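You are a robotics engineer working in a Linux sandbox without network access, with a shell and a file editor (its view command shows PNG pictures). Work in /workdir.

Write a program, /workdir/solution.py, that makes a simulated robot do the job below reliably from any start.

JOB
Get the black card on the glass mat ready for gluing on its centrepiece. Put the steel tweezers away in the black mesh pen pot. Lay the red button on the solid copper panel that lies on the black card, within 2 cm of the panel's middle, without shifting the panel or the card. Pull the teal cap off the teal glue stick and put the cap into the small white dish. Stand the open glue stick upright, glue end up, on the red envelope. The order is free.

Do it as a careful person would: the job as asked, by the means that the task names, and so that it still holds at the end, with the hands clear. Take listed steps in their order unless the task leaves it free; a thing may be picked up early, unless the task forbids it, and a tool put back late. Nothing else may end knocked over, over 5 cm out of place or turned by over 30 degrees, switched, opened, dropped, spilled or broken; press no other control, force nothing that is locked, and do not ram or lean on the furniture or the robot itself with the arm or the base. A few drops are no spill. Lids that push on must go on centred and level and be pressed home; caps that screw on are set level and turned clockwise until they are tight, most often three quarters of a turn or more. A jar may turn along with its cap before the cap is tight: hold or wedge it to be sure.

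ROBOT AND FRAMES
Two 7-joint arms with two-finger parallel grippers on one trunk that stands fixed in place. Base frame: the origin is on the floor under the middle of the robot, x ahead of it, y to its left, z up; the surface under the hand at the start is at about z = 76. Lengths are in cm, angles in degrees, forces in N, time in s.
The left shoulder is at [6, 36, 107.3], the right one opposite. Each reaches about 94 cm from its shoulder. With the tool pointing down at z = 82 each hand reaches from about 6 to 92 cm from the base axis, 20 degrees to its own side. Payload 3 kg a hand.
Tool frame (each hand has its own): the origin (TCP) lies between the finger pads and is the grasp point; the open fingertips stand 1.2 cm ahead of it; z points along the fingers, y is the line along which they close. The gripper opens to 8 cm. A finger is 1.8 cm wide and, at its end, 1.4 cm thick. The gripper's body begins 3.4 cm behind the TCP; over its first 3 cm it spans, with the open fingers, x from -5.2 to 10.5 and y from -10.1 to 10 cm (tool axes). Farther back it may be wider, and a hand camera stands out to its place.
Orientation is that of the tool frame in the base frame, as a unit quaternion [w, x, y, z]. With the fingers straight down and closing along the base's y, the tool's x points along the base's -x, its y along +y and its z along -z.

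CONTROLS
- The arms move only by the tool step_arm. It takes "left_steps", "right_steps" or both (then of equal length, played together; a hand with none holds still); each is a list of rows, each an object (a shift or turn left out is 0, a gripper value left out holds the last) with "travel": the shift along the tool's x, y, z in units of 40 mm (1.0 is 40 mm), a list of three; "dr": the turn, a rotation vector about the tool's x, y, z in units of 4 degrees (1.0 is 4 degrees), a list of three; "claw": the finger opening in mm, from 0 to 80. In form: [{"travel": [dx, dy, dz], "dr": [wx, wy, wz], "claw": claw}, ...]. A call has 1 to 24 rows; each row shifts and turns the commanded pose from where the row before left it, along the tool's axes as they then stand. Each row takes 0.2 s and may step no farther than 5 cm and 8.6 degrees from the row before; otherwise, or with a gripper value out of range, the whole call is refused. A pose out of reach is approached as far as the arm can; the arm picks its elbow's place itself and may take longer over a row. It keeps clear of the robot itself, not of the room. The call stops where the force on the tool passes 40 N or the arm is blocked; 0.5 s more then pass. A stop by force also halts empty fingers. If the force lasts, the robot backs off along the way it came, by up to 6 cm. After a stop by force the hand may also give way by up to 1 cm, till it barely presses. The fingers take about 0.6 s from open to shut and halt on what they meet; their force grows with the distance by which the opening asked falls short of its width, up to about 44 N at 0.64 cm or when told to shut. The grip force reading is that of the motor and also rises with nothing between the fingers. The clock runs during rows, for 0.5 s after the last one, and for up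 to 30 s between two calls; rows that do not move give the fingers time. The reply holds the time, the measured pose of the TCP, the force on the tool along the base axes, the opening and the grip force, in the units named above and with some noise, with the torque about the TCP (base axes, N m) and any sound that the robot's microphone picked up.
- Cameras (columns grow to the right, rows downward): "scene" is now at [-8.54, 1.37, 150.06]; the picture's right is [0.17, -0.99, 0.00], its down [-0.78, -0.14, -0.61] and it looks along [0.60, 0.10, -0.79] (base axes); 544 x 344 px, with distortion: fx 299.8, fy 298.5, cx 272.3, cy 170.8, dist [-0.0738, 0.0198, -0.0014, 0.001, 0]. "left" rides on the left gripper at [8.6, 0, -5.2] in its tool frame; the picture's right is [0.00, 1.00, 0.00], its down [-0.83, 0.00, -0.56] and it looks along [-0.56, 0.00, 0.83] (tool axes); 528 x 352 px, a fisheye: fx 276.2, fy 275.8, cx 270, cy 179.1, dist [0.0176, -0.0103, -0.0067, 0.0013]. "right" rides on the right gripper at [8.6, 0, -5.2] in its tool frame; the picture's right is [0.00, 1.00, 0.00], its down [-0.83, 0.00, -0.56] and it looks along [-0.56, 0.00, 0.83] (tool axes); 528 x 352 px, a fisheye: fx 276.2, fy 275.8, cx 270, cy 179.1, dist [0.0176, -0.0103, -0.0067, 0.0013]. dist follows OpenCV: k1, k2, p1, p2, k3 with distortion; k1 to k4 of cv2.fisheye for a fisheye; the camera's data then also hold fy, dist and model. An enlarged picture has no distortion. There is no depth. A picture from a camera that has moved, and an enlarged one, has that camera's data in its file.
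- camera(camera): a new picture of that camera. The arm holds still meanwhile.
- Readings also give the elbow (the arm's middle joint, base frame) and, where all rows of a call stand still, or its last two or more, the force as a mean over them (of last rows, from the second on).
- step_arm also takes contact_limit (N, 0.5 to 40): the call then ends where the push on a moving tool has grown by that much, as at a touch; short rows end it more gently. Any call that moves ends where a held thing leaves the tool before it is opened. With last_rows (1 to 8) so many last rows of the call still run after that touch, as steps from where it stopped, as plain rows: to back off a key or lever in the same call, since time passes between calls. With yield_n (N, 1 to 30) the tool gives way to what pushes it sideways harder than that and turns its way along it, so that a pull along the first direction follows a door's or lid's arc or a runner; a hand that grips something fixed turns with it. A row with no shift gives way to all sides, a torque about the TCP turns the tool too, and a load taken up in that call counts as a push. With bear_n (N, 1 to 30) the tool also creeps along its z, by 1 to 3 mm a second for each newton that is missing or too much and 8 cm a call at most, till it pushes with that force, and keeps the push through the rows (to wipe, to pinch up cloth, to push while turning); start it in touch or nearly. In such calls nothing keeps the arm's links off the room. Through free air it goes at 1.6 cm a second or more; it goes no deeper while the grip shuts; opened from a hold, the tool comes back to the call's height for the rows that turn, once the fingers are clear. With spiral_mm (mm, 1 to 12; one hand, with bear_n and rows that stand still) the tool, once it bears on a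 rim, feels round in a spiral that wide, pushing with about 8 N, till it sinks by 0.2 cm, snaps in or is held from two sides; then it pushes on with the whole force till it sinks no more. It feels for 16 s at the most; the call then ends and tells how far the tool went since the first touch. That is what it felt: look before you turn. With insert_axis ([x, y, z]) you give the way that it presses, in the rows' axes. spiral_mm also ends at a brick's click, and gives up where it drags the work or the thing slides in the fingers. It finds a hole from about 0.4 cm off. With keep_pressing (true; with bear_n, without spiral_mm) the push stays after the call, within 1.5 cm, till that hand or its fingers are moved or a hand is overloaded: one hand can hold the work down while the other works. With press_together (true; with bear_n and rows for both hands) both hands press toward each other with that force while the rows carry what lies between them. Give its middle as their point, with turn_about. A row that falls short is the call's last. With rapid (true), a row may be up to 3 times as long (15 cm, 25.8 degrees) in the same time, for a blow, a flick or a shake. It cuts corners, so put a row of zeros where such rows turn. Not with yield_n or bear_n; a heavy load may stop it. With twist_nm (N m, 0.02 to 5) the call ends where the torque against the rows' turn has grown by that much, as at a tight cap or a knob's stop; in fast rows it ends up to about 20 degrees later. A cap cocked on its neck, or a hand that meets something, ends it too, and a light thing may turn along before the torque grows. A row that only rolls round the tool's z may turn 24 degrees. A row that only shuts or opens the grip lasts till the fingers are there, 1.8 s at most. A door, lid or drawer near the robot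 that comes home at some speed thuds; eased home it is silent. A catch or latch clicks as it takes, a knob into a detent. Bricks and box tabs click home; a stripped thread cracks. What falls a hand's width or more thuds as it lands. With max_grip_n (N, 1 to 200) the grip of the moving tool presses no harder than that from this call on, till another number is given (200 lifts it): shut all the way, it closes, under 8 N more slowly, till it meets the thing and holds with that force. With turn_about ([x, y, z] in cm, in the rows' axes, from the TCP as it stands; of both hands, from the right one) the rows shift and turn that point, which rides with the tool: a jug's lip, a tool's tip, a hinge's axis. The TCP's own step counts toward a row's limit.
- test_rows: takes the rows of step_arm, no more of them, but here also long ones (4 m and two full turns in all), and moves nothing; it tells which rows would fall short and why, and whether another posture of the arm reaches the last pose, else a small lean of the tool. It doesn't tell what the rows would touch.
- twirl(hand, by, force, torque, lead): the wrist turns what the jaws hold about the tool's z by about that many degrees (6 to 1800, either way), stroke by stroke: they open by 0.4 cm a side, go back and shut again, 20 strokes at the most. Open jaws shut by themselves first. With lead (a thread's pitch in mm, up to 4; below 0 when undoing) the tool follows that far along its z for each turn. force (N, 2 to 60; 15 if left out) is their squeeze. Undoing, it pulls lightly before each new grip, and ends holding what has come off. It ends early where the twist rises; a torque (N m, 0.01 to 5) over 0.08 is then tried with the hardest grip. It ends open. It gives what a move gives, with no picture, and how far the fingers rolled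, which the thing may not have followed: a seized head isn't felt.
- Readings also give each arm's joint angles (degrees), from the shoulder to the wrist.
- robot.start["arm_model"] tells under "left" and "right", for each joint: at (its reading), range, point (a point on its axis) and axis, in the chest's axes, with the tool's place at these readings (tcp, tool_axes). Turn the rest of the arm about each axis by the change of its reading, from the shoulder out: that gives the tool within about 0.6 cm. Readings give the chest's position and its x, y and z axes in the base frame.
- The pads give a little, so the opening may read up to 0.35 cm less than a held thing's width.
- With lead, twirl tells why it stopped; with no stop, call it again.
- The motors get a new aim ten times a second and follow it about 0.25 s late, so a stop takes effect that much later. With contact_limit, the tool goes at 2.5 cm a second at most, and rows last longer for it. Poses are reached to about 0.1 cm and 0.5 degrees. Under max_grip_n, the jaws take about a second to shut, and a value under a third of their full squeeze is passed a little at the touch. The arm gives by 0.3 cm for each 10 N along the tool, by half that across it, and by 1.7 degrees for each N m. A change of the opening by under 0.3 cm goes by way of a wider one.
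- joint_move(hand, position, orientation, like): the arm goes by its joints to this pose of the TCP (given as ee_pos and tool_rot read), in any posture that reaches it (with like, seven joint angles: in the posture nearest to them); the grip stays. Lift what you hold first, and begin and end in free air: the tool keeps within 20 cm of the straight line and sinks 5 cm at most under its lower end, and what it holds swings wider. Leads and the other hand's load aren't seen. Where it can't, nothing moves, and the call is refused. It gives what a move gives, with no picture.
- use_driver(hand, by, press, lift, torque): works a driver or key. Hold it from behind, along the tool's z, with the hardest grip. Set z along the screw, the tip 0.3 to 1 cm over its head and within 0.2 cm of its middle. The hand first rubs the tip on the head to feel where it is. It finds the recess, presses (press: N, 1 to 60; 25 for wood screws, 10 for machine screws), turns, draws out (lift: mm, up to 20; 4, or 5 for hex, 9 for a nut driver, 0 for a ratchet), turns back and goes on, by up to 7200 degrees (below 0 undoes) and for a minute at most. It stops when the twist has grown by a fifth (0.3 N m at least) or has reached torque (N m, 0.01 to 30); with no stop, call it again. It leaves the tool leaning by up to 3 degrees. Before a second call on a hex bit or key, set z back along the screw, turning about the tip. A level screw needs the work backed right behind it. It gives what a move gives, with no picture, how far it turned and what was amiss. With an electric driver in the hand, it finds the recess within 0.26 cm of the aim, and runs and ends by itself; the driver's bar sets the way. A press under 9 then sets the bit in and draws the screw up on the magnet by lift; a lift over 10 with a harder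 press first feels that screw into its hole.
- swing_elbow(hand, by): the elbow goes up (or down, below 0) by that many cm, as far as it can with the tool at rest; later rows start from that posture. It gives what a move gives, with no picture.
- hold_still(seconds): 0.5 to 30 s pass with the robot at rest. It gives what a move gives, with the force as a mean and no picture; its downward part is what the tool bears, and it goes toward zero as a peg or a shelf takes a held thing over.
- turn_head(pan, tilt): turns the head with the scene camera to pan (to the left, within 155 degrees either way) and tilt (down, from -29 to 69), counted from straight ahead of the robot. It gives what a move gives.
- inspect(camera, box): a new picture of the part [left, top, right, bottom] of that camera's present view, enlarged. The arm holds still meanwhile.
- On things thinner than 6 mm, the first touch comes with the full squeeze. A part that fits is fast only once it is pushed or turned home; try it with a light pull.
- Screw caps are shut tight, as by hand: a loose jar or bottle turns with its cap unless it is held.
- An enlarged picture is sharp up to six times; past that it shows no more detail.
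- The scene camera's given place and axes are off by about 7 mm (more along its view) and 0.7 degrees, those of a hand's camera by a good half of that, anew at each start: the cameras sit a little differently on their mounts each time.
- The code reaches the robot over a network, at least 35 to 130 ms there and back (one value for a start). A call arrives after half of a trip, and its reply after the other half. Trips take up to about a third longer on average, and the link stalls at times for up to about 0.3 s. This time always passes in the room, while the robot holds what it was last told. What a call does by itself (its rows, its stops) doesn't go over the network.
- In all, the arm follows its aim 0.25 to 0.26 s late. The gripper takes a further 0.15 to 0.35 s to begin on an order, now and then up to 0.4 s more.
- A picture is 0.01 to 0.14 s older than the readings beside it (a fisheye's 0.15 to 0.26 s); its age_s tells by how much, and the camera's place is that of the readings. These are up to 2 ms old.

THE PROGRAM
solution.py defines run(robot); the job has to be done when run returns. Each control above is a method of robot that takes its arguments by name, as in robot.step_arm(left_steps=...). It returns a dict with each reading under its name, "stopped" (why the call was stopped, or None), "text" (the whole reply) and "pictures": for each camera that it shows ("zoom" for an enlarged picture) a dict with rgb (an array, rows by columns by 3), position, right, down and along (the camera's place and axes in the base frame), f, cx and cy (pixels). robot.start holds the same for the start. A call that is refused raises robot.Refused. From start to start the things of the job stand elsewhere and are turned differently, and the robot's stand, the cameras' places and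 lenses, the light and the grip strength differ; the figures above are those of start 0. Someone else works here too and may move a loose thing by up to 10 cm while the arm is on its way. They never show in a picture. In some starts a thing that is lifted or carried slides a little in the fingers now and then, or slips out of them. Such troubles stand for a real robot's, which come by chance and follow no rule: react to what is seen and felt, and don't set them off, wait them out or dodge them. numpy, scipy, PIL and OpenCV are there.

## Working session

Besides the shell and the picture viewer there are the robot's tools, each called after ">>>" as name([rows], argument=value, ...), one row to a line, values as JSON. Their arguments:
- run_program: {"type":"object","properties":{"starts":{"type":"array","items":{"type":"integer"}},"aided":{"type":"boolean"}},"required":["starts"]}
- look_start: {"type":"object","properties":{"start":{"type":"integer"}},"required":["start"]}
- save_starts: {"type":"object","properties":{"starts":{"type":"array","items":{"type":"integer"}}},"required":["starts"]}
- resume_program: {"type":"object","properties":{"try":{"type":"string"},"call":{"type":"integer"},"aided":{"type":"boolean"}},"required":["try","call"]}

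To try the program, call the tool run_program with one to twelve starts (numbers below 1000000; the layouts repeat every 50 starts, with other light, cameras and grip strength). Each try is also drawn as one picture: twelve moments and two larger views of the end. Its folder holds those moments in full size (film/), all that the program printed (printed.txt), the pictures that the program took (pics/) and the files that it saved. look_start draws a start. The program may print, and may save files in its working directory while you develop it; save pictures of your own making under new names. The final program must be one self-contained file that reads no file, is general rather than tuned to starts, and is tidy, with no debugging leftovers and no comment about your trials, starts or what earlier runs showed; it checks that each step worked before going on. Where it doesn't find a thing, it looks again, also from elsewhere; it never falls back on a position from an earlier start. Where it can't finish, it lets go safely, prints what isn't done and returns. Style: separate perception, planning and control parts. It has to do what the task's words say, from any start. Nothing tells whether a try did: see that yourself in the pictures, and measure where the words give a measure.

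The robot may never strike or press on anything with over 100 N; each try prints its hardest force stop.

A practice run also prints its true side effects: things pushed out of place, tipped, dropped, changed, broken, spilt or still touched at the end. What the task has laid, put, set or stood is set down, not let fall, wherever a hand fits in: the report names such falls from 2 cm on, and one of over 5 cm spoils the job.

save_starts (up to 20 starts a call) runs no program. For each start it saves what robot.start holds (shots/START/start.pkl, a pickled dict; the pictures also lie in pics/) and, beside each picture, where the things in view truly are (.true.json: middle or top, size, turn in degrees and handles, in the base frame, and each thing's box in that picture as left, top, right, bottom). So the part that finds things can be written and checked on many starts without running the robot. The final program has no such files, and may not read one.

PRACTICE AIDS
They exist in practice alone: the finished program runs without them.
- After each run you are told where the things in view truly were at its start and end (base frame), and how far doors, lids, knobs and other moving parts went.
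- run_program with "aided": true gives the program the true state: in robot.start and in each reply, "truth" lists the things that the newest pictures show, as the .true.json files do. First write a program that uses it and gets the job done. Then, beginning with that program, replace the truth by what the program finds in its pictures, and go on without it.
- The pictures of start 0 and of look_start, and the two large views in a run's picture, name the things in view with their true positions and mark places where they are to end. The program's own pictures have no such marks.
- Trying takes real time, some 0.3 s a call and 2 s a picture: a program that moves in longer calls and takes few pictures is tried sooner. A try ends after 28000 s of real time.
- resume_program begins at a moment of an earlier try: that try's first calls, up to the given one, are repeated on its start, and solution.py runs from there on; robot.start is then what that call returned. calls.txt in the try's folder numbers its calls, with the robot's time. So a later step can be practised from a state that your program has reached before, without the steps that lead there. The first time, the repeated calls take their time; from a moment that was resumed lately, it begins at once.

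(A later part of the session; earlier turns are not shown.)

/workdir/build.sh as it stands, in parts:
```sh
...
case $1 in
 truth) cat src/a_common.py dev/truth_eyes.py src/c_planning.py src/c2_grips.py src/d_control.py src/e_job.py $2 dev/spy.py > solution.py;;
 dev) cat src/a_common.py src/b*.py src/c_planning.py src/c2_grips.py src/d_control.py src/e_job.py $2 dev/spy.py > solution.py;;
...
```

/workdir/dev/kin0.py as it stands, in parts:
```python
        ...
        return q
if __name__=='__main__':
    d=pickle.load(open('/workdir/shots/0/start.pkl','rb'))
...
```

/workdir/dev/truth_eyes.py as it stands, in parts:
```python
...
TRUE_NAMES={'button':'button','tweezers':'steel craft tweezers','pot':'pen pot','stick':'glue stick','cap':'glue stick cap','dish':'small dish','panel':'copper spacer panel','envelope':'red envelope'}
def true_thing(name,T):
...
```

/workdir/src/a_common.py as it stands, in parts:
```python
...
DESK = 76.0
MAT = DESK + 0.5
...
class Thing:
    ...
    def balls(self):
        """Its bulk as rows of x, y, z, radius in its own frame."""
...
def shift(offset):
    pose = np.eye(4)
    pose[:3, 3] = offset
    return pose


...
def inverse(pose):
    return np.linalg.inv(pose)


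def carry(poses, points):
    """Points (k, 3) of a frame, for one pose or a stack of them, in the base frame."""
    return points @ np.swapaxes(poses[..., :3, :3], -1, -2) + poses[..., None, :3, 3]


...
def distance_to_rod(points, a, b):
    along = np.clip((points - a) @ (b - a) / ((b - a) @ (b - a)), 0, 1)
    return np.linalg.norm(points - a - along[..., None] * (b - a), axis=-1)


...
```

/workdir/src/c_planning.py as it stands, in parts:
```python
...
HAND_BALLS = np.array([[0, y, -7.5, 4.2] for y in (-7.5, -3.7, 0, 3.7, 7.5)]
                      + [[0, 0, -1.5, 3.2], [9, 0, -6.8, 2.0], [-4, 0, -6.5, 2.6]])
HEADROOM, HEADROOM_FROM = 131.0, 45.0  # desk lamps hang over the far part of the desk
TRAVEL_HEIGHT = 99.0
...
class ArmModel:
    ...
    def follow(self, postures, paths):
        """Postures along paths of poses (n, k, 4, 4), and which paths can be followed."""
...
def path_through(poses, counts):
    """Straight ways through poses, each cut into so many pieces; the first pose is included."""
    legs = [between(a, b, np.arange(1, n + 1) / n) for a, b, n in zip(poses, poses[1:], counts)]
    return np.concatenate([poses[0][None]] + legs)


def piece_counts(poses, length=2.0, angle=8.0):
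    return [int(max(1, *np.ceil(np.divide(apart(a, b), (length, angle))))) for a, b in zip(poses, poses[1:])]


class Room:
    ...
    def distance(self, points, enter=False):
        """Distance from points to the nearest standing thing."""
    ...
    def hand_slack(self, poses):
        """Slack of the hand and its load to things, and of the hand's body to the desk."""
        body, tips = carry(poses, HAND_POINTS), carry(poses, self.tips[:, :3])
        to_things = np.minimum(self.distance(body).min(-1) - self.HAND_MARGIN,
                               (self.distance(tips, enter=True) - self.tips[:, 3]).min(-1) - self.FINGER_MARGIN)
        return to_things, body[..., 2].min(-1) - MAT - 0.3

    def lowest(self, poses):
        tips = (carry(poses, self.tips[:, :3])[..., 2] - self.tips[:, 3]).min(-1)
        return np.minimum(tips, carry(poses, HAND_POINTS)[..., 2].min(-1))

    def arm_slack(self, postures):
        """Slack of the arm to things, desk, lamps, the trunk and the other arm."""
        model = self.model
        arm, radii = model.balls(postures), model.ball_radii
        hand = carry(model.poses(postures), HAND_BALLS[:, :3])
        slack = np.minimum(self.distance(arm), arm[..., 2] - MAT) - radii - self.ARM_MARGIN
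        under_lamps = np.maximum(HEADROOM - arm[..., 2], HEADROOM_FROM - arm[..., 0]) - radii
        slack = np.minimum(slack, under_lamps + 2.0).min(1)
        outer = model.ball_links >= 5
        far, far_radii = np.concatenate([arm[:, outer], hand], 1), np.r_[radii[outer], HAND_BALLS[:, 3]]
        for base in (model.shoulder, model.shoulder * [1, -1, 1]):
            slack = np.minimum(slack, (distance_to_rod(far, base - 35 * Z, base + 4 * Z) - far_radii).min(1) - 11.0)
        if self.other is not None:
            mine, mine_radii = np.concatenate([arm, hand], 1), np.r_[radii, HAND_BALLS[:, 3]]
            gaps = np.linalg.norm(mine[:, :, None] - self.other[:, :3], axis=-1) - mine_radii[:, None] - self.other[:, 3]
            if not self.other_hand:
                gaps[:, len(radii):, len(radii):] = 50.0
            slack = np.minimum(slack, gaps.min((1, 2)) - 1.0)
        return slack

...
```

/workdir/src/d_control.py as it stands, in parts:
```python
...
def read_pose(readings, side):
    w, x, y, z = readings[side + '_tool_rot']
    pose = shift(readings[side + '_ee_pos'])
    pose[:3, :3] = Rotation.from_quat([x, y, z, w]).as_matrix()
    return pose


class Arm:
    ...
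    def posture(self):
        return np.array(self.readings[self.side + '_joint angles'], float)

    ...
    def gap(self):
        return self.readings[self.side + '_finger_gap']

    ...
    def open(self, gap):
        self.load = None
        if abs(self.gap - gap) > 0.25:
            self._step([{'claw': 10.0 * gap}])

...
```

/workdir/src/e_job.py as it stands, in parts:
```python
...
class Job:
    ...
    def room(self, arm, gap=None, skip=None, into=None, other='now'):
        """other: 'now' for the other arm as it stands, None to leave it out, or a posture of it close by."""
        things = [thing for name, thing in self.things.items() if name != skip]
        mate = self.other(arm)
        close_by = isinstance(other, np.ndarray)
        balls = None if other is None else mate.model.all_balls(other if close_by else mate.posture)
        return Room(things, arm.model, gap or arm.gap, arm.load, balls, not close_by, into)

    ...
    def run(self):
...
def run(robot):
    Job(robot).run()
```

```bash
cd /workdir && head -30 runs/008_start0/calls.log | cut -c1-220; ls shots/0 shots/0/pics; python3 -c "
import json
d=json.load(open('shots/0/pics/000_scene.true.json')) if False else None
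"; cat shots/0/pics/*scene.json | head -50
```

```text
1 t=2.0 step_arm _run_module_as_main>_run_code>move left [49.87, 24.35, 99.99] gap 8.02 F [0.2, -0.5, 0.1] J [6, -11, 9, 142, 2, 49, 13]  
2 t=4.1 step_arm _run_module_as_main>_run_code>move right [49.61, -14.34, 100.02] gap 8.0 F [0.0, -0.1, 0.1] J [18, -5, 9, 136, 1, 49, 26]  
3 t=5.7 joint_move _run_code>park>swing>swing left [37.97, 44.0, 101.03] gap 8.02 F [-0.4, -0.8, 0.2] J [-12, -36, -2, 162, -1, 54, -13]  
4 t=7.6 joint_move _run_code>park>swing>swing right [37.96, -44.02, 101.04] gap 8.0 F [0.3, 0.2, -0.2] J [-12, -36, -2, 162, -2, 54, -13]  
5 t=7.6 camera _run_module_as_main>_run_code>survey>shot
6 t=10.0 step_arm _run_code>pick>home_in>open left [38.02, 43.98, 101.0] gap 4.18 F [0.2, -0.5, 1.0] J [-12, -35, -2, 162, -1, 54, -13]  
7 t=12.0 joint_move home_in>go_to>swing>swing left [47.24, 22.93, 96.54] gap 4.18 F [0.3, -0.6, -0.3] J [8, -10, 11, 147, -7, 44, -58]  
8 t=14.1 joint_move home_in>go_to>swing>swing left [37.0, -6.41, 88.19] gap 4.18 F [-0.5, 0.4, -0.7] J [25, 15, 28, 132, -13, 35, -102]  
9 t=14.1 camera home_in>look_again>close_look>shot
10 t=18.2 step_arm _run_code>pick>home_in>creep left [36.99, -6.29, 80.68] gap 4.18 F [0.4, -0.2, 0.1] J [29, 26, 22, 131, -22, 26, -96]  
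11 t=18.2 camera home_in>look_again>close_look>shot
12 t=20.2 step_arm _run_module_as_main>_run_code>pick>creep left [37.03, -6.44, 78.01] gap 4.18 F [-0.6, -0.6, 0.4] J [31, 30, 20, 130, -25, 24, -93]  
13 t=22.9 step_arm _run_code>pick>feel_down>creep left [37.04, -6.39, 77.26] gap 4.18 F [-0.3, -0.8, -0.1] J [31, 31, 19, 130, -26, 23, -93] stopped in row 10 (left hand): the force on the tool changed by as much as was 
14 t=24.2 step_arm _run_module_as_main>_run_code>pick>grip left [37.04, -6.38, 77.26] gap 2.0 F [-0.1, 0.0, -0.6] J [31, 31, 19, 130, -26, 23, -93]  
15 t=25.4 step_arm _run_module_as_main>_run_code>pick>move left [37.0, -6.39, 80.16] gap 2.0 F [0.4, -0.5, 0.3] J [29, 27, 22, 131, -23, 26, -95]  
16 t=30.4 step_arm lay_button>home_in>go_to>move left [58.46, 19.62, 88.74] gap 2.0 F [0.2, 0.0, -0.2] J [8, 16, 10, 128, -5, 36, -69]  
17 t=30.4 camera home_in>look_again>close_look>shot | button in left: off [0.02 0.03 0.14] tilt 0
18 t=34.8 step_arm carry_on>lay_button>home_in>creep left [58.7, 19.55, 79.67] gap 2.0 F [-0.6, 1.1, 0.3] J [9, 28, 8, 126, -9, 26, -67]  
19 t=34.8 camera home_in>look_again>close_look>shot | button in left: off [-0.01 -0.01  0.07] tilt 0
20 t=36.6 step_arm carry_on>lay_button>lower_and_release>creep left [58.55, 19.54, 78.53] gap 2.0 F [-0.1, 0.7, -0.3] J [9, 30, 7, 126, -9, 24, -66]  
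21 t=39.1 step_arm lay_button>lower_and_release>feel_down>creep left [58.6, 19.63, 77.81] gap 2.0 F [-0.2, 0.3, -0.6] J [9, 31, 7, 126, -10, 24, -66] stopped in row 9 (left hand): the force on the tool changed by as much
22 t=40.3 step_arm lay_button>lower_and_release>back_off>open left [58.6, 19.63, 77.81] gap 3.85 F [-0.1, -0.1, 0.2] J [9, 31, 7, 126, -10, 24, -66]  
23 t=42.6 step_arm lay_button>lower_and_release>back_off>move left [58.73, 19.52, 88.32] gap 3.85 F [-0.2, 0.2, -0.1] J [7, 17, 11, 127, -6, 36, -69]  
24 t=45.0 joint_move _run_code>park>swing>swing left [50.77, 35.4, 97.67] gap 3.85 F [-0.2, 0.3, 0.9] J [0, -9, 2, 144, -4, 45, -41]  
25 t=46.6 joint_move _run_code>park>swing>swing left [38.04, 43.91, 100.96] gap 3.85 F [0.5, -0.8, -0.2] J [-12, -35, -2, 162, -2, 54, -13]  
26 t=46.6 camera _run_module_as_main>_run_code>survey>shot
27 t=50.0 step_arm _run_code>pick>home_in>open right [38.03, -43.98, 101.05] gap 3.35 F [0.0, -0.3, -0.3] J [-12, -36, -2, 162, -2, 54, -13]  
28 t=50.0 camera _run_module_as_main>_run_code>survey>shot
29 t=52.7 step_arm _run_code>pick>home_in>open right [38.03, -43.98, 101.05] gap 4.99 F [0.3, 0.3, 0.3] J [-12, -36, -2, 162, -2, 54, -13]  
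30 t=54.5 joint_move home_in>go_to>swing>swing right [48.05, -26.89, 100.39] gap 4.99 F [-0.5, 0.3, -0.5] J [10, -3, 8, 130, -13, 74, -16]  
shots/0:
pics
start.pkl

shots/0/pics:
000_left.json
000_left.png
000_left.true.json
000_right.json
000_right.png
000_right.true.json
000_scene.json
000_scene.png
000_scene.true.json
{"position": [-8.54, 1.37, 150.06], "right": [0.171, -0.9853, 0.0], "down": [-0.7798, -0.1353, -0.6113], "along": [0.6023, 0.1045, -0.7914], "f": 299.8, "cx": 272.3, "cy": 170.8, "fy": 298.5, "dist": [-0.0738, 0.0198, -0.0014, 0.001, 0], "model": "radial", "age_s": 0.017}
```

View /workdir/runs/008_start0/film.png

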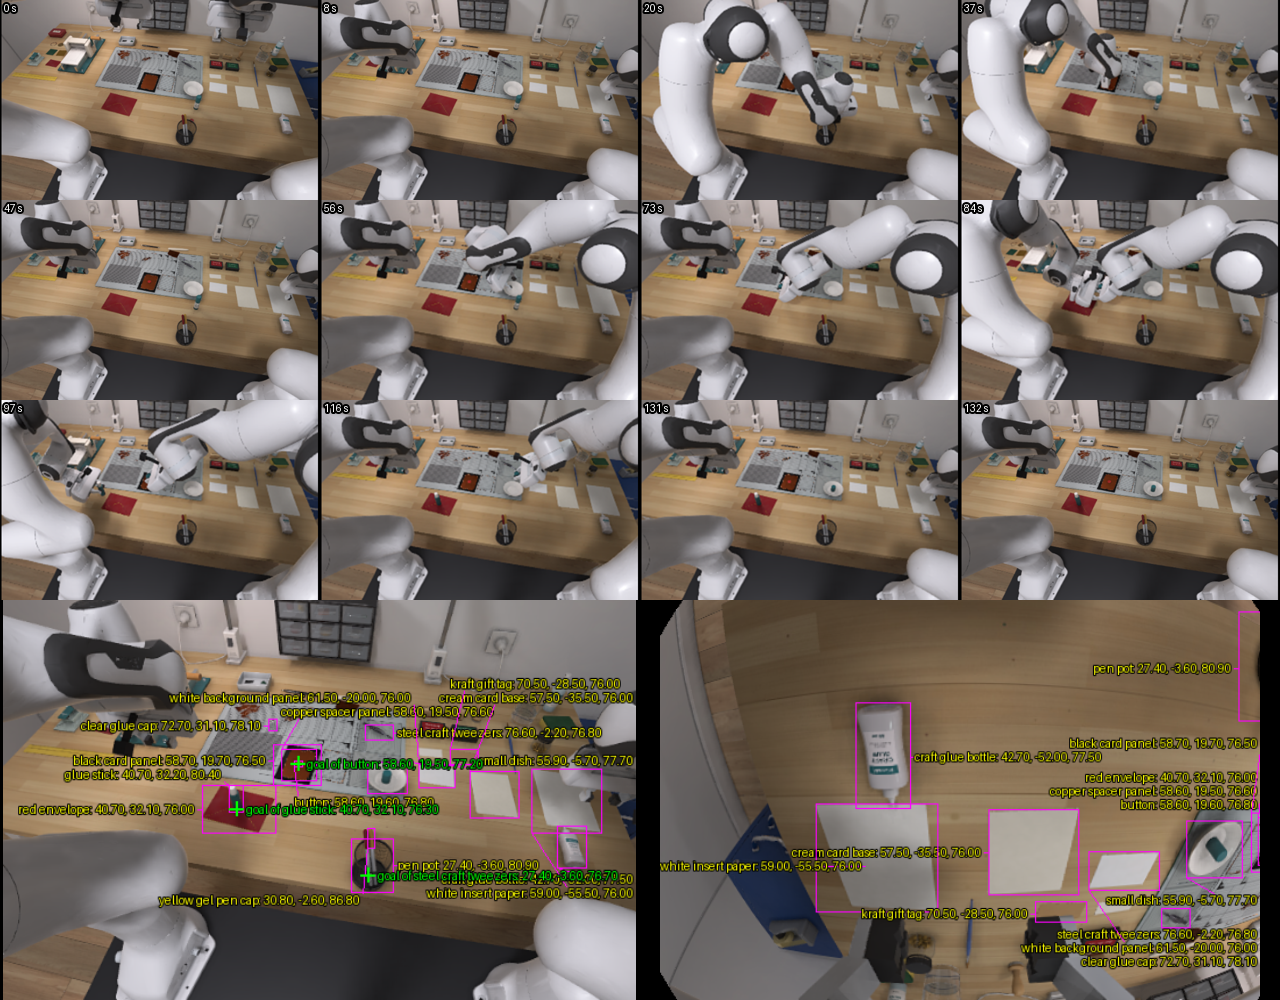

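```bash
cd /workdir && cat > dev/fake.py <<'EOF'
# kinematic stand-in: checks the planner on saved layouts
import pickle,time,sys,json,glob
G={}
for f in ['src/a_common.py','dev/truth_eyes.py','src/c_planning.py','src/c2_grips.py','src/d_control.py','src/e_job.py']:
    exec(compile(open('/workdir/'+f).read(),f,'exec'),G)
globals().update(G)
def truth_of(n):
    T={}
    for f in glob.glob(f'/workdir/shots/{n}/pics/*.true.json'):
        d=json.load(open(f))
        for t in (d if isinstance(d,list) else d['things']): T[t['name']]=t
    return T
class FakeRobot:
    class Refused(Exception): pass
    def __init__(s,n):
        s.start=pickle.load(open(f'/workdir/shots/{n}/start.pkl','rb'))
class FakeArm(Arm):
    calls=0
    def _set(s,q):
        p=s.model.poses(q[None])[0]; x,y,z,w=Rotation.from_matrix(p[:3,:3]).as_quat()
        s.readings[s.side+'_joint angles']=q; s.readings[s.side+'_ee_pos']=p[:3,3]; s.readings[s.side+'_tool_rot']=[w,x,y,z]; s.aim=p
    def _run(s,goals,step,**o):
        FakeArm.calls+=1
        poses=[s.aim]+list(goals)
        lo,hi=s.model.low,s.model.high
        s.model.low,s.model.high=lo-4,hi+4
        q,ok=s.model.follow(s.posture[None],path_through(poses,piece_counts(poses))[None])
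        s.model.low,s.model.high=lo,hi
        s._set(q[0,-1])
        if not ok[0]: print('   !! could not follow',s.side,q[0,-1],goals[-1][:3,3])
    def feel_down(s,depth): s._run([shift(-0.8*Z)@s.aim],1); return True
    def swing(s,q): FakeArm.calls+=1; s._set(q)
    def open(s,gap): s.load=None; s.readings[s.side+'_finger_gap']=gap
    def grip(s,thing,a,b):
        s.readings[s.side+'_finger_gap']=s.width=(a+b)/2; s.load=replace(thing,pose=inverse(s.pose)@thing.pose); return True
    def settle(s): pass
class FakeEyes:
    things=None
    def __init__(s,*a): pass
    def survey(s,things): return things or dict(FakeEyes.things)
    def close_look(s,arm,thing,things): return thing
    def look_at_load(s,holder,taker): return holder.load
    def calibrate(s,*a): pass
G['Arm']=FakeArm; G['Eyes']=FakeEyes
def layout(n):
    T=truth_of(n); th={k:true_thing(k,T) for k in TRUE_NAMES if k!='cap'}
    return th
if __name__=='__main__':
    for n in map(int,sys.argv[1:]):
        th=layout(n); miss=[k for k,v in th.items() if v is None]
        if miss: print(n,'missing',miss); continue
        FakeEyes.things=th; FakeArm.calls=0; t0=time.process_time(); out=[]
        G['say']=out.append
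        G['Job'](FakeRobot(n)).run()
        print(n,[o for o in out if not o.startswith('holding')],FakeArm.calls,'calls',round(time.process_time()-t0,1),'s',flush=True)
EOF
head -c 600 shots/0/pics/000_scene.true.json; OMP_NUM_THREADS=1 python3 dev/fake.py 0 1 2 3 4 5
```

```text
{"time_s": 0.0, "things": [{"name": "steel craft tweezers", "centre": [76.6, -2.2, 76.8], "size": [12.0, 1.3, 0.5], "yaw": -122.0, "tilt": 0, "foot_top_z": [76.5, 77.1], "box": [311, 107, 335, 120]}, {"name": "pen pot", "centre": [27.4, -3.6, 80.9], "size": [8.0, 8.0, 9.8], "yaw": 25.0, "tilt": 0, "foot_top_z": [76.0, 85.8], "box": [299, 205, 335, 251]}, {"name": "button", "centre": [37.0, -6.4, 76.2], "size": [2.2, 2.1, 0.4], "yaw": -4.0, "tilt": 0, "foot_top_z": [76.0, 76.4], "box": [324, 204, 331, 211]}, {"name": "copper spacer panel", "centre": [58.7, 19.5, 76.6], "size": [7.8, 11.7, 0.0],Traceback (most recent call last):
  File "/workdir/dev/fake.py", line 54, in <module>
    G['Job'](FakeRobot(n)).run()
    ~~~~~~~~~~~~~~~~~~~~~~~~~~^^
  File "src/e_job.py", line 267, in run
    self.park(arm)
    ~~~~~~~~~^^^^^
  File "src/e_job.py", line 53, in park
    self.swing(arm, goal)
    ~~~~~~~~~~^^^^^^^^^^^
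  File "src/e_job.py", line 41, in swing
    raise Setback(f'no clear way for the {arm.side} arm')
Setback: no clear way for the right arm
```

```bash
cd /workdir && cat > dev/t1.py <<'EOF'
import sys; sys.argv=['x']
exec(open('/workdir/dev/fake.py').read().split("if __name__")[0])
src=open('/workdir/src/c_planning.py').read()
old=G['way_is_clear']
def wic(room,postures,spare,floor):
    r=old(room,postures,spare,floor)
    if not r and floor>DESK+5:
        poses=room.model.poses(postures); a,b=room.hand_slack(poses); c=room.arm_slack(postures); d=room.lowest(poses)
        print('fail',len(postures),'things',a[[0,-1]],a.min().round(2),a.argmin(),'desk',b.min().round(2),'arm',c[[0,-1]],c.min().round(2),c.argmin(),'low',d[[0,-1]],d.min().round(2),d.argmin(), postures[0],postures[-1])
    return r
G['way_is_clear']=wic
FakeEyes.things=layout(0)
G['Job'](FakeRobot(0)).run()
EOF
OMP_NUM_THREADS=1 python3 dev/t1.py 2>&1 | head -40
```

```text
holding the button
fail 29 things [ 9.61 30.72] 9.61 0 desk 14.64 arm [2.99 4.3 ] -0.14 5 low [87.02 99.8 ] 87.02 0 [ 35.34  46.88  12.59  79.3   -2.58  47.61 -44.91] [-12.59 -35.5   -1.53 161.87  -1.1   53.63 -13.18]
fail 33 things [ 9.61 30.72] 9.61 0 desk 14.64 arm [2.99 4.3 ] -0.14 7 low [87.02 99.8 ] 87.02 0 [ 35.34  46.88  12.59  79.3   -2.58  47.61 -44.91] [-12.59 -35.5   -1.53 161.87  -1.1   53.63 -13.18]
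fail 34 things [ 9.61 30.72] 9.61 0 desk 14.64 arm [2.99 4.3 ] -0.14 7 low [87.02 99.8 ] 87.02 0 [ 35.34  46.88  12.59  79.3   -2.58  47.61 -44.91] [-12.59 -35.5   -1.53 161.87  -1.1   53.63 -13.18]
fail 34 things [ 9.61 30.72] 9.61 0 desk 14.64 arm [2.99 4.3 ] -0.54 22 low [87.02 99.8 ] 87.02 0 [ 35.34  46.88  12.59  79.3   -2.58  47.61 -44.91] [-12.59 -35.5   -1.53 161.87  -1.1   53.63 -13.18]
fail 35 things [ 9.61 30.72] 9.61 0 desk 14.64 arm [2.99 4.3 ] -0.54 23 low [87.02 99.8 ] 87.02 0 [ 35.34  46.88  12.59  79.3   -2.58  47.61 -44.91] [-12.59 -35.5   -1.53 161.87  -1.1   53.63 -13.18]
fail 37 things [ 9.61 30.72] 9.61 0 desk 14.64 arm [2.99 4.3 ] -1.92 22 low [87.02 99.8 ] 87.02 0 [ 35.34  46.88  12.59  79.3   -2.58  47.61 -44.91] [-12.59 -35.5   -1.53 161.87  -1.1   53.63 -13.18]
fail 39 things [ 9.61 30.72] 9.61 0 desk 14.64 arm [2.99 4.3 ] -1.91 24 low [87.02 99.8 ] 87.02 0 [ 35.34  46.88  12.59  79.3   -2.58  47.61 -44.91] [-12.59 -35.5   -1.53 161.87  -1.1   53.63 -13.18]
fail 44 things [ 9.61 30.72] 9.61 0 desk 14.64 arm [2.99 4.3 ] -2.99 22 low [87.02 99.8 ] 87.02 0 [ 35.34  46.88  12.59  79.3   -2.58  47.61 -44.91] [-12.59 -35.5   -1.53 161.87  -1.1   53.63 -13.18]
fail 41 things [ 9.61 30.72] 9.61 0 desk 14.64 arm [2.99 4.3 ] -0.16 21 low [87.02 99.8 ] 87.02 0 [ 35.34  46.88  12.59  79.3   -2.58  47.61 -44.91] [-12.59 -35.5   -1.53 161.87  -1.1   53.63 -13.18]
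fail 89 things [ 9.61 30.72] 9.61 0 desk 14.64 arm [2.99 4.3 ] -6.68 13 low [87.02 99.8 ] 87.02 0 [ 35.34  46.88  12.59  79.3   -2.58  47.61 -44.91] [-12.59 -35.5   -1.53 161.87  -1.1   53.63 -13.18]
Traceback (most recent call last):
  File "/workdir/dev/t1.py", line 13, in <module>
    G['Job'](FakeRobot(0)).run()
    ~~~~~~~~~~~~~~~~~~~~~~~~~~^^
  File "src/e_job.py", line 267, in run
    self.park(arm)
    ~~~~~~~~~^^^^^
  File "src/e_job.py", line 53, in park
    self.swing(arm, goal)
    ~~~~~~~~~~^^^^^^^^^^^
  File "src/e_job.py", line 41, in swing
    raise Setback(f'no clear way for the {arm.side} arm')
Setback: no clear way for the right arm
```

```bash
cd /workdir && cat > dev/t2.py <<'EOF'
import sys; sys.argv=['x']
exec(open('/workdir/dev/fake.py').read().split("if __name__")[0])
T=truth_of(0)
for k,t in T.items(): print(k,t['centre'],t['size'],t['yaw'],t['tilt'],t['foot_top_z'])
names=set()
for n in range(30): names|=set(truth_of(n))
print(names-set(T))
for n in range(30):
    T=truth_of(n); print(n,[ (k,T[v]['centre'][:2]) if v in T else (k,None) for k,v in TRUE_NAMES.items() if k!='cap'])
EOF
python3 dev/t2.py | tr -d "'" | cut -c1-220
```

```text
steel craft tweezers [76.6, -2.2, 76.8] [12.0, 1.3, 0.5] -122.0 0 [76.5, 77.1]
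pen pot [27.4, -3.6, 80.9] [8.0, 8.0, 9.8] 25.0 0 [76.0, 85.8]
button [37.0, -6.4, 76.2] [2.2, 2.1, 0.4] -4.0 0 [76.0, 76.4]
copper spacer panel [58.7, 19.5, 76.6] [7.8, 11.7, 0.0] -93.0 0 [76.5, 76.6]
glue stick [45.0, -8.0, 80.3] [2.5, 2.5, 8.7] -90.0 0 [76.0, 84.7]
small dish [55.9, -5.7, 77.7] [11.0, 11.0, 2.4] -97.0 0 [76.5, 78.9]
red envelope [40.7, 32.1, 76.0] [16.2, 11.4, 0.0] 83.0 0 [76.0, 76.0]
glue stick cap [45.0, -8.0, 84.1] [2.5, 2.5, 3.3] -90.0 0 [82.4, 85.7]
yellow gel pen cap [30.8, -2.6, 86.8] [1.0, 1.0, 4.4] 25.0 32 [84.6, 88.9]
red gel pen cap [30.4, -1.6, 86.7] [1.0, 1.0, 4.4] 26.0 32 [84.6, 88.9]
black card panel [58.7, 19.7, 76.5] [10.4, 14.3, 0.0] -94.0 0 [76.5, 76.5]
white background panel [61.5, -20.0, 76.0] [10.0, 7.0, 0.0] -92.0 0 [76.0, 76.0]
yellow gel pen [28.3, -3.8, 82.3] [0.9, 0.9, 13.4] 25.0 32 [76.3, 88.2]
red gel pen [27.8, -2.8, 82.3] [0.9, 0.9, 13.4] 26.0 32 [76.3, 88.2]
copper art deco frame [59.6, 9.6, 76.5] [8.3, 12.1, 0.0] -95.0 0 [76.5, 76.5]
glass craft mat [69.1, 19.7, 76.2] [61.0, 38.0, 0.5] -90.0 0 [76.0, 76.5]
{cream card base, copper offcut, tweezer leg, short lamp head, wide copper tree tier, long lamp head, clear glue cap, copper tree base, cream greeting label, copper tree top}
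0 [(button, [37.0, -6.4]), (tweezers, [76.6, -2.2]), (pot, [27.4, -3.6]), (stick, [45.0, -8.0]), (dish, [55.9, -5.7]), (panel, [58.7, 19.5]), (envelope, [40.7, 32.1])]
1 [(button, [28.9, 9.5]), (tweezers, [81.6, -17.2]), (pot, [48.3, 1.8]), (stick, [50.0, -23.0]), (dish, [66.1, -20.1]), (panel, [63.7, 4.5]), (envelope, [43.0, 22.7])]
2 [(button, [25.4, 27.9]), (tweezers, [71.6, -7.2]), (pot, [29.7, 9.5]), (stick, [40.0, -13.0]), (dish, [58.2, -11.0]), (panel, [53.7, 14.5]), (envelope, [34.9, 26.0])]
3 [(button, [39.2, -5.8]), (tweezers, [76.6, -12.2]), (pot, [34.9, 5.2]), (stick, [45.0, -18.0]), (dish, [61.1, -14.1]), (panel, [58.7, 9.5]), (envelope, [38.7, 24.9])]
4 [(button, [35.5, 0.4]), (tweezers, [76.6, -12.2]), (pot, [44.1, -5.1]), (stick, [45.0, -18.0]), (dish, [63.9, -15.0]), (panel, [58.7, 9.5]), (envelope, [40.0, 22.5])]
5 [(button, [40.7, 38.5]), (tweezers, [71.6, -2.1]), (pot, [36.1, 12.2]), (stick, [40.0, -8.0]), (dish, [52.1, -4.6]), (panel, [53.7, 19.5]), (envelope, [30.5, 28.6])]
6 [(button, [46.4, 27.5]), (tweezers, [76.6, -7.2]), (pot, [33.8, -8.7]), (stick, [45.0, -13.0]), (dish, [55.0, -7.2]), (panel, [58.7, 14.5]), (envelope, [30.2, 23.6])]
7 [(button, [30.7, 12.2]), (tweezers, [71.6, -17.2]), (pot, [31.0, 0.3]), (stick, [40.0, -23.0]), (dish, [55.2, -21.7]), (panel, [53.7, 4.5]), (envelope, [31.3, 22.4])]
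8 [(button, [23.3, 23.1]), (tweezers, [71.6, -17.1]), (pot, [25.4, -10.9]), (stick, [40.0, -23.0]), (dish, [52.9, -19.7]), (panel, [53.7, 4.5]), (envelope, [35.4, 8.1])]
9 [(button, [42.0, 16.5]), (tweezers, [71.6, -7.1]), (pot, [29.5, -13.5]), (stick, [40.0, -13.0]), (dish, [51.4, -8.3]), (panel, [53.7, 14.5]), (envelope, [28.3, 25.8])]
10 [(button, [49.8, 6.8]), (tweezers, [86.6, -12.2]), (pot, [38.3, -17.8]), (stick, [55.0, -18.0]), (dish, [68.5, -16.4]), (panel, [68.7, 9.5]), (envelope, [44.1, 30.4])]
11 [(button, [40.9, 30.4]), (tweezers, [71.6, -7.1]), (pot, [25.4, -19.4]), (stick, [40.0, -13.0]), (dish, [54.8, -7.3]), (panel, [53.7, 14.5]), (envelope, [28.5, 24.0])]
12 [(button, [22.5, 8.7]), (tweezers, [71.6, -12.2]), (pot, [22.0, 1.0]), (stick, [40.0, -18.0]), (dish, [55.2, -12.8]), (panel, [53.7, 9.5]), (envelope, [36.9, 18.7])]
13 [(button, [37.3, 35.3]), (tweezers, [71.6, -7.1]), (pot, [28.7, -7.0]), (stick, [40.0, -13.0]), (dish, [53.8, -7.9]), (panel, [53.7, 14.5]), (envelope, [34.6, 19.4])]
14 [(button, [53.1, 17.0]), (tweezers, [86.6, -12.2]), (pot, [48.3, 9.6]), (stick, [55.0, -18.0]), (dish, [73.2, -16.4]), (panel, [68.7, 9.5]), (envelope, [39.8, 22.0])]
15 [(button, [38.7, 30.3]), (tweezers, [71.6, -12.1]), (pot, [34.3, -8.4]), (stick, [40.0, -18.0]), (dish, [49.8, -12.4]), (panel, [53.7, 9.5]), (envelope, [25.8, 15.9])]
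16 [(button, [25.6, 29.9]), (tweezers, [71.6, -7.1]), (pot, [29.5, -18.1]), (stick, [40.0, -13.0]), (dish, [56.5, -8.9]), (panel, [53.7, 14.5]), (envelope, [31.8, 19.2])]
17 [(button, [57.7, 23.4]), (tweezers, [86.6, -12.2]), (pot, [38.2, -16.4]), (stick, [55.0, -18.0]), (dish, [69.6, -15.2]), (panel, [68.7, 9.5]), (envelope, [46.0, 35.4])]
18 [(button, [19.8, 23.3]), (tweezers, [71.6, -7.1]), (pot, [28.7, -21.8]), (stick, [40.0, -13.0]), (dish, [56.4, -10.2]), (panel, [53.7, 14.5]), (envelope, [26.6, 13.9])]
19 [(button, [35.6, 35.6]), (tweezers, [71.6, -7.2]), (pot, [32.8, -22.4]), (stick, [40.0, -13.0]), (dish, [57.3, -7.2]), (panel, [53.7, 14.5]), (envelope, [28.9, 22.2])]
20 [(button, [37.2, 33.9]), (tweezers, [71.6, -2.2]), (pot, [24.7, -12.4]), (stick, [40.0, -8.0]), (dish, [57.3, -4.7]), (panel, [53.7, 19.5]), (envelope, [23.6, 17.0])]
21 [(button, [40.5, 29.5]), (tweezers, [71.6, -12.2]), (pot, [38.8, 12.5]), (stick, [40.0, -18.0]), (dish, [51.3, -14.8]), (panel, [53.7, 9.5]), (envelope, [27.2, -2.8])]
22 [(button, [36.1, 25.2]), (tweezers, [71.6, -2.1]), (pot, [36.7, -18.5]), (stick, [40.0, -8.0]), (dish, [52.5, -3.0]), (panel, [53.7, 19.5]), (envelope, [25.2, 28.0])]
23 [(button, [39.6, 30.6]), (tweezers, [71.6, -7.1]), (pot, [27.9, -4.8]), (stick, [40.0, -13.0]), (dish, [57.4, -9.3]), (panel, [53.7, 14.5]), (envelope, [28.1, 18.7])]
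24 [(button, [29.7, 18.6]), (tweezers, [71.6, -2.2]), (pot, [40.6, -17.3]), (stick, [40.0, -8.0]), (dish, [57.3, -5.0]), (panel, [53.7, 19.5]), (envelope, [35.6, 30.5])]
25 [(button, [19.7, 15.0]), (tweezers, [71.6, -17.1]), (pot, [35.8, 1.4]), (stick, [40.0, -23.0]), (dish, [52.2, -19.0]), (panel, [53.7, 4.5]), (envelope, [29.5, 26.4])]
26 [(button, [36.3, 12.0]), (tweezers, [76.6, -7.2]), (pot, [31.9, -20.1]), (stick, [45.0, -13.0]), (dish, [59.8, -8.8]), (panel, [58.7, 14.5]), (envelope, [39.8, 33.3])]
27 [(button, [35.9, -0.6]), (tweezers, [71.6, -17.1]), (pot, [27.3, -7.9]), (stick, [40.0, -23.0]), (dish, [50.4, -18.7]), (panel, [53.7, 4.5]), (envelope, [27.9, 21.1])]
28 [(button, [39.5, 18.7]), (tweezers, [71.6, -2.2]), (pot, [31.2, -16.2]), (stick, [40.0, -8.0]), (dish, [55.3, -3.2]), (panel, [53.7, 19.5]), (envelope, [31.3, 4.3])]
29 [(button, [24.6, -1.6]), (tweezers, [71.6, -7.1]), (pot, [34.2, 3.1]), (stick, [40.0, -13.0]), (dish, [50.8, -10.5]), (panel, [53.7, 14.5]), (envelope, [24.8, 22.9])]
```

```bash
cd /workdir && cat > dev/t2.py <<'EOF'
import sys; sys.argv=['x']
exec(open('/workdir/dev/fake.py').read().split("if __name__")[0])
for n in range(30):
    T=truth_of(n)
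    for k,t in T.items():
        if 'lamp' in k: print(n,k,t['centre'],t['size'],t['yaw'],t['tilt'],t['foot_top_z'], T['glass craft mat']['centre'])
EOF
python3 dev/t2.py | head
```

```text
Traceback (most recent call last):
  File "/workdir/dev/t2.py", line 6, in <module>
    if 'lamp' in k: print(n,k,t['centre'],t['size'],t['yaw'],t['tilt'],t['foot_top_z'], T['glass craft mat']['centre'])
                                          ~^^^^^^^^
KeyError: 'size'
```

```bash
cd /workdir && sed -i "s/print(n,k,t\['centre'\].*/print(n,t, T['glass craft mat']['centre'])/" dev/t2.py && python3 dev/t2.py | head -20
```

```text
Traceback (most recent call last):
  File "/workdir/dev/t2.py", line 6, in <module>
    if 'lamp' in k: print(n,t, T['glass craft mat']['centre'])
                               ~^^^^^^^^^^^^^^^^^^^
KeyError: 'glass craft mat'
```

```bash
cd /workdir && sed -i "s/T\['glass craft mat'\]\['centre'\]/T['copper spacer panel']['centre']/" dev/t2.py && python3 dev/t2.py | head -20
```

```text
1 {'name': 'short lamp head', 'centre': [75.8, -32.5, 133.6], 'handles': [[69.6, -32.5, 133.6]], 'moves': 'turns', 'axis': [1.0, 0.0, 0.0], 'pivot': [85.8, -32.5, 133.7], 'now': 0.0, 'shut_open': [-60.0, 60.0]} [63.7, 4.5, 76.6]
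1 {'name': 'long lamp head', 'centre': [80.3, 35.1, 133.6], 'handles': [[68.3, 35.1, 133.6]], 'moves': 'turns', 'axis': [1.0, 0.0, 0.0], 'pivot': [96.1, 35.1, 133.7], 'now': 0.0, 'shut_open': [-60.0, 60.0]} [63.7, 4.5, 76.6]
14 {'name': 'long lamp head', 'centre': [85.3, 40.1, 133.6], 'handles': [[73.3, 40.1, 133.6]], 'moves': 'turns', 'axis': [1.0, 0.0, 0.0], 'pivot': [101.1, 40.1, 133.7], 'now': 0.0, 'shut_open': [-60.0, 60.0]} [68.7, 9.5, 76.6]
18 {'name': 'short lamp head', 'centre': [65.8, -22.5, 133.6], 'handles': [[59.6, -22.5, 133.6]], 'moves': 'turns', 'axis': [1.0, 0.0, 0.0], 'pivot': [75.8, -22.5, 133.7], 'now': 0.0, 'shut_open': [-60.0, 60.0]} [53.7, 14.5, 76.6]
19 {'name': 'short lamp head', 'centre': [65.8, -22.5, 133.6], 'handles': [[59.6, -22.5, 133.6]], 'moves': 'turns', 'axis': [1.0, 0.0, 0.0], 'pivot': [75.8, -22.5, 133.7], 'now': 0.0, 'shut_open': [-60.0, 60.0]} [53.7, 14.5, 76.6]
25 {'name': 'short lamp head', 'centre': [65.8, -32.5, 133.6], 'handles': [[59.6, -32.5, 133.6]], 'moves': 'turns', 'axis': [1.0, 0.0, 0.0], 'pivot': [75.8, -32.5, 133.7], 'now': 0.0, 'shut_open': [-60.0, 60.0]} [53.7, 4.5, 76.6]
25 {'name': 'long lamp head', 'centre': [70.3, 35.2, 133.6], 'handles': [[58.3, 35.2, 133.6]], 'moves': 'turns', 'axis': [1.0, 0.0, 0.0], 'pivot': [86.1, 35.2, 133.7], 'now': 0.0, 'shut_open': [-60.0, 60.0]} [53.7, 4.5, 76.6]
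26 {'name': 'short lamp head', 'centre': [70.8, -22.5, 133.6], 'handles': [[64.6, -22.5, 133.6]], 'moves': 'turns', 'axis': [1.0, 0.0, 0.0], 'pivot': [80.8, -22.5, 133.7], 'now': 0.0, 'shut_open': [-60.0, 60.0]} [58.7, 14.5, 76.6]
```

```bash
cd /workdir && python3 - <<'EOF'
p='src/c_planning.py'; s=open(p).read()
s=s.replace("HEADROOM, HEADROOM_FROM = 131.0, 45.0","HEADROOM, HEADROOM_FROM = 131.0, 52.0")
s=s.replace("""        under_lamps = np.maximum(HEADROOM - arm[..., 2], HEADROOM_FROM - arm[..., 0]) - radii
        slack = np.minimum(slack, under_lamps + 2.0).min(1)
""","""        to_lamps = np.hypot(np.maximum(0, HEADROOM - arm[..., 2]), np.maximum(0, HEADROOM_FROM - arm[..., 0]))
        slack = np.minimum(slack, to_lamps - radii).min(1)
""")
open(p,'w').write(s)
EOF
sed -i 's/^        G\[.Job.\](FakeRobot(n)).run()/        try: G["Job"](FakeRobot(n)).run()\n        except Setback as e: out.append("FATAL "+str(e))/' dev/fake.py
export OMP_NUM_THREADS=1; (python3 dev/fake.py $(seq 0 14) > /tmp/f1.txt 2>&1 &) ; python3 dev/fake.py $(seq 15 29) > /tmp/f2.txt 2>&1; sleep 15; cat /tmp/f1.txt /tmp/f2.txt
```

```text
0 ['FATAL no clear way for the right arm'] 14 calls 2.6 s
1 ['FATAL no clear way for the left arm'] 2 calls 0.3 s
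2 ['FATAL no clear way for the right arm'] 15 calls 3.6 s
3 ['FATAL no clear way for the right arm'] 14 calls 2.7 s
4 ['FATAL no clear way for the left arm'] 2 calls 0.3 s
5 ['setback: no clear way for the right arm'] 39 calls 13.0 s
6 ['setback: no clear way for the right arm'] 39 calls 12.8 s
7 ['setback: no clear way for the right arm'] 39 calls 10.6 s
8 ['FATAL no clear way for the left arm'] 2 calls 0.3 s
9 ['setback: no clear way for the right arm'] 39 calls 12.1 s
10 ['FATAL no clear way for the left arm'] 15 calls 3.5 s
11 ['setback: no clear way for the right arm'] 42 calls 12.8 s
12 ['FATAL no clear way for the left arm'] 2 calls 0.3 s
13 ['setback: no clear way for the right arm', 'setback: no clear way for the right arm'] 28 calls 12.1 s
14 ['FATAL no clear way for the left arm'] 2 calls 0.3 s
15 ['setback: no clear way for the right arm', 'the envelope is not where it was; planning anew', 'the envelope is not where it was; planning anew', 'the envelope is not where it was; planning anew', 'the envelope is not where it was; planning anew', 'the envelope is not where it was; planning anew', 'setback: could not get lined up with the envelope'] 32 calls 22.7 s
16 ['setback: no clear way for the right arm', 'setback: no clear way for the right arm'] 28 calls 12.6 s
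17 ['FATAL no clear way for the left arm'] 14 calls 3.4 s
18 ['FATAL no clear way for the left arm'] 2 calls 0.3 s
19 ['FATAL no clear way for the left arm'] 2 calls 0.3 s
20 ['setback: no clear way for the right arm', 'setback: no clear way for the right arm', 'the envelope is not where it was; planning anew', 'the envelope is not where it was; planning anew', 'the envelope is not where it was; planning anew', 'the envelope is not where it was; planning anew', 'the envelope is not where it was; planning anew', 'setback: could not get lined up with the envelope'] 21 calls 23.5 s
21 ['setback: no clear way for the right arm'] 44 calls 13.8 s
22 ['FATAL no clear way for the right arm'] 14 calls 3.4 s
23 ['setback: no clear way for the right arm'] 39 calls 11.4 s
24 ['FATAL no clear way for the right arm'] 14 calls 3.2 s
25 ['setback: no clear way for the right arm'] 40 calls 12.6 s
26 ['setback: no clear way for the right arm'] 41 calls 13.2 s
27 ['FATAL no clear way for the left arm'] 2 calls 0.3 s
28 ['setback: no clear way for the right arm'] 40 calls 10.8 s
29 ['setback: no clear way for the right arm'] 39 calls 10.4 s
```

```bash
cd /workdir && cat > dev/t1.py <<'EOF'
import sys; N=int(sys.argv[1]); sys.argv=['x']
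exec(open('/workdir/dev/fake.py').read().split("if __name__")[0])
old=G['way_is_clear']
def terms(self,postures):
    model = self.model
    arm, radii = model.balls(postures), model.ball_radii
    hand = carry(model.poses(postures), HAND_BALLS[:, :3])
    o={}
    o['things']=(self.distance(arm)-radii-2).min(); o['desk']=(arm[...,2]-MAT-radii-2).min()
    o['lamp']=(np.hypot(np.maximum(0, HEADROOM - arm[..., 2]), np.maximum(0, HEADROOM_FROM - arm[..., 0]))-radii).min()
    outer = model.ball_links >= 5
    far, far_radii = np.concatenate([arm[:, outer], hand], 1), np.r_[radii[outer], HAND_BALLS[:, 3]]
    o['trunk']=min((distance_to_rod(far, base - 35 * Z, base + 4 * Z) - far_radii).min() - 11.0 for base in (model.shoulder, model.shoulder * [1, -1, 1]))
    return {k:round(float(v),1) for k,v in o.items()}, arm[0][:,:].round(0).tolist()
def wic(room,postures,spare,floor):
    r=old(room,postures,spare,floor)
    if not r and floor>DESK+5:
        poses=room.model.poses(postures); a,b=room.hand_slack(poses); c=room.arm_slack(postures); d=room.lowest(poses)
        print('fail',len(postures),'things',a[[0,-1]],a.min().round(2),a.argmin(),'arm',c[[0,-1]],c.min().round(2),c.argmin(),terms(room,postures[c.argmin()][None])[0],'low',d[[0,-1]],d.min().round(2), postures[0].round(),postures[-1].round())
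        global last; last=terms(room,postures[c.argmin()][None])[1]
    return r
G['way_is_clear']=wic
FakeEyes.things=layout(N)
try: G['Job'](FakeRobot(N)).run()
except Setback as e: print(e)
print(last)
EOF
export OMP_NUM_THREADS=1; for n in 0 1 5; do python3 dev/t1.py $n 2>&1 | awk 'NR<=3||/^\[\[/' ; done
```

```text
holding the button
fail 29 things [ 9.61 30.72] 9.61 0 arm [9.06 9.72] -1.6 20 {'things': 33.8, 'desk': 33.2, 'lamp': -1.6, 'trunk': 22.8} low [87.02 99.8 ] 87.02 [ 35.  47.  13.  79.  -3.  48. -45.] [-13. -36.  -2. 162.  -1.  54. -13.]
fail 33 things [ 9.61 30.72] 9.61 0 arm [9.06 9.72] -1.6 22 {'things': 33.8, 'desk': 33.2, 'lamp': -1.6, 'trunk': 22.8} low [87.02 99.8 ] 87.02 [ 35.  47.  13.  79.  -3.  48. -45.] [-13. -36.  -2. 162.  -1.  54. -13.]
[[11.0, -31.0, 116.0], [16.0, -27.0, 124.0], [25.0, -25.0, 132.0], [17.0, -18.0, 133.0], [26.0, -17.0, 139.0], [30.0, -13.0, 136.0], [34.0, -8.0, 134.0], [33.0, -3.0, 132.0], [35.0, 3.0, 130.0], [38.0, 8.0, 128.0], [42.0, 12.0, 125.0], [45.0, 9.0, 126.0], [48.0, 7.0, 126.0], [54.0, 13.0, 120.0], [54.0, 13.0, 124.0], [53.0, 13.0, 127.0], [53.0, 13.0, 131.0]]
fail 16 things [49.3 49.3] 49.3 0 arm [1.8  9.72] -0.79 7 {'things': 41.0, 'desk': 33.2, 'lamp': -0.8, 'trunk': 22.0} low [98.8 99.8] 98.8 [ 18.   7.   5. 121.  -1.  52.  24.] [-13. -35.  -2. 162.  -1.  54. -13.]
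fail 20 things [49.3 49.3] 49.3 0 arm [1.8  9.72] -0.79 9 {'things': 41.0, 'desk': 33.2, 'lamp': -0.8, 'trunk': 22.0} low [98.8 99.8] 98.8 [ 18.   7.   5. 121.  -1.  52.  24.] [-13. -35.  -2. 162.  -1.  54. -13.]
fail 22 things [49.3 49.3] 49.3 0 arm [1.8  9.72] -0.81 9 {'things': 41.0, 'desk': 33.2, 'lamp': -0.8, 'trunk': 22.7} low [98.8 99.8] 98.8 [ 18.   7.   5. 121.  -1.  52.  24.] [-13. -35.  -2. 162.  -1.  54. -13.]
[[8.0, 35.0, 119.0], [9.0, 35.0, 128.0], [9.0, 29.0, 139.0], [13.0, 38.0, 139.0], [18.0, 30.0, 144.0], [23.0, 28.0, 141.0], [28.0, 26.0, 138.0], [29.0, 21.0, 135.0], [32.0, 16.0, 132.0], [36.0, 13.0, 129.0], [41.0, 11.0, 125.0], [43.0, 15.0, 126.0], [45.0, 18.0, 126.0], [53.0, 15.0, 120.0], [53.0, 14.0, 123.0], [52.0, 14.0, 126.0], [52.0, 13.0, 130.0]]
holding the button
fail 30 things [30.35  9.71] 9.71 29 arm [9.75 4.06] -1.81 8 {'things': 36.2, 'desk': 33.2, 'lamp': -1.8, 'trunk': 22.6} low [99.8  87.52] 87.52 [-13. -35.  -2. 162.  -1.  54. -13.] [ 21.  46.   8.  77.  -7.  57. -27.]
fail 34 things [30.35  9.71] 9.71 31 arm [9.75 4.06] -1.81 10 {'things': 36.2, 'desk': 33.2, 'lamp': -1.8, 'trunk': 22.6} low [99.8  87.52] 87.52 [-13. -35.  -2. 162.  -1.  54. -13.] [ 21.  46.   8.  77.  -7.  57. -27.]
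[[10.0, -33.0, 117.0], [14.0, -31.0, 126.0], [21.0, -32.0, 136.0], [16.0, -23.0, 136.0], [24.0, -24.0, 143.0], [29.0, -21.0, 141.0], [34.0, -18.0, 140.0], [35.0, -13.0, 137.0], [38.0, -8.0, 135.0], [43.0, -4.0, 133.0], [48.0, -1.0, 131.0], [50.0, -4.0, 132.0], [52.0, -7.0, 134.0], [60.0, -4.0, 127.0], [60.0, -3.0, 130.0], [59.0, -2.0, 134.0], [59.0, -1.0, 137.0]]
```

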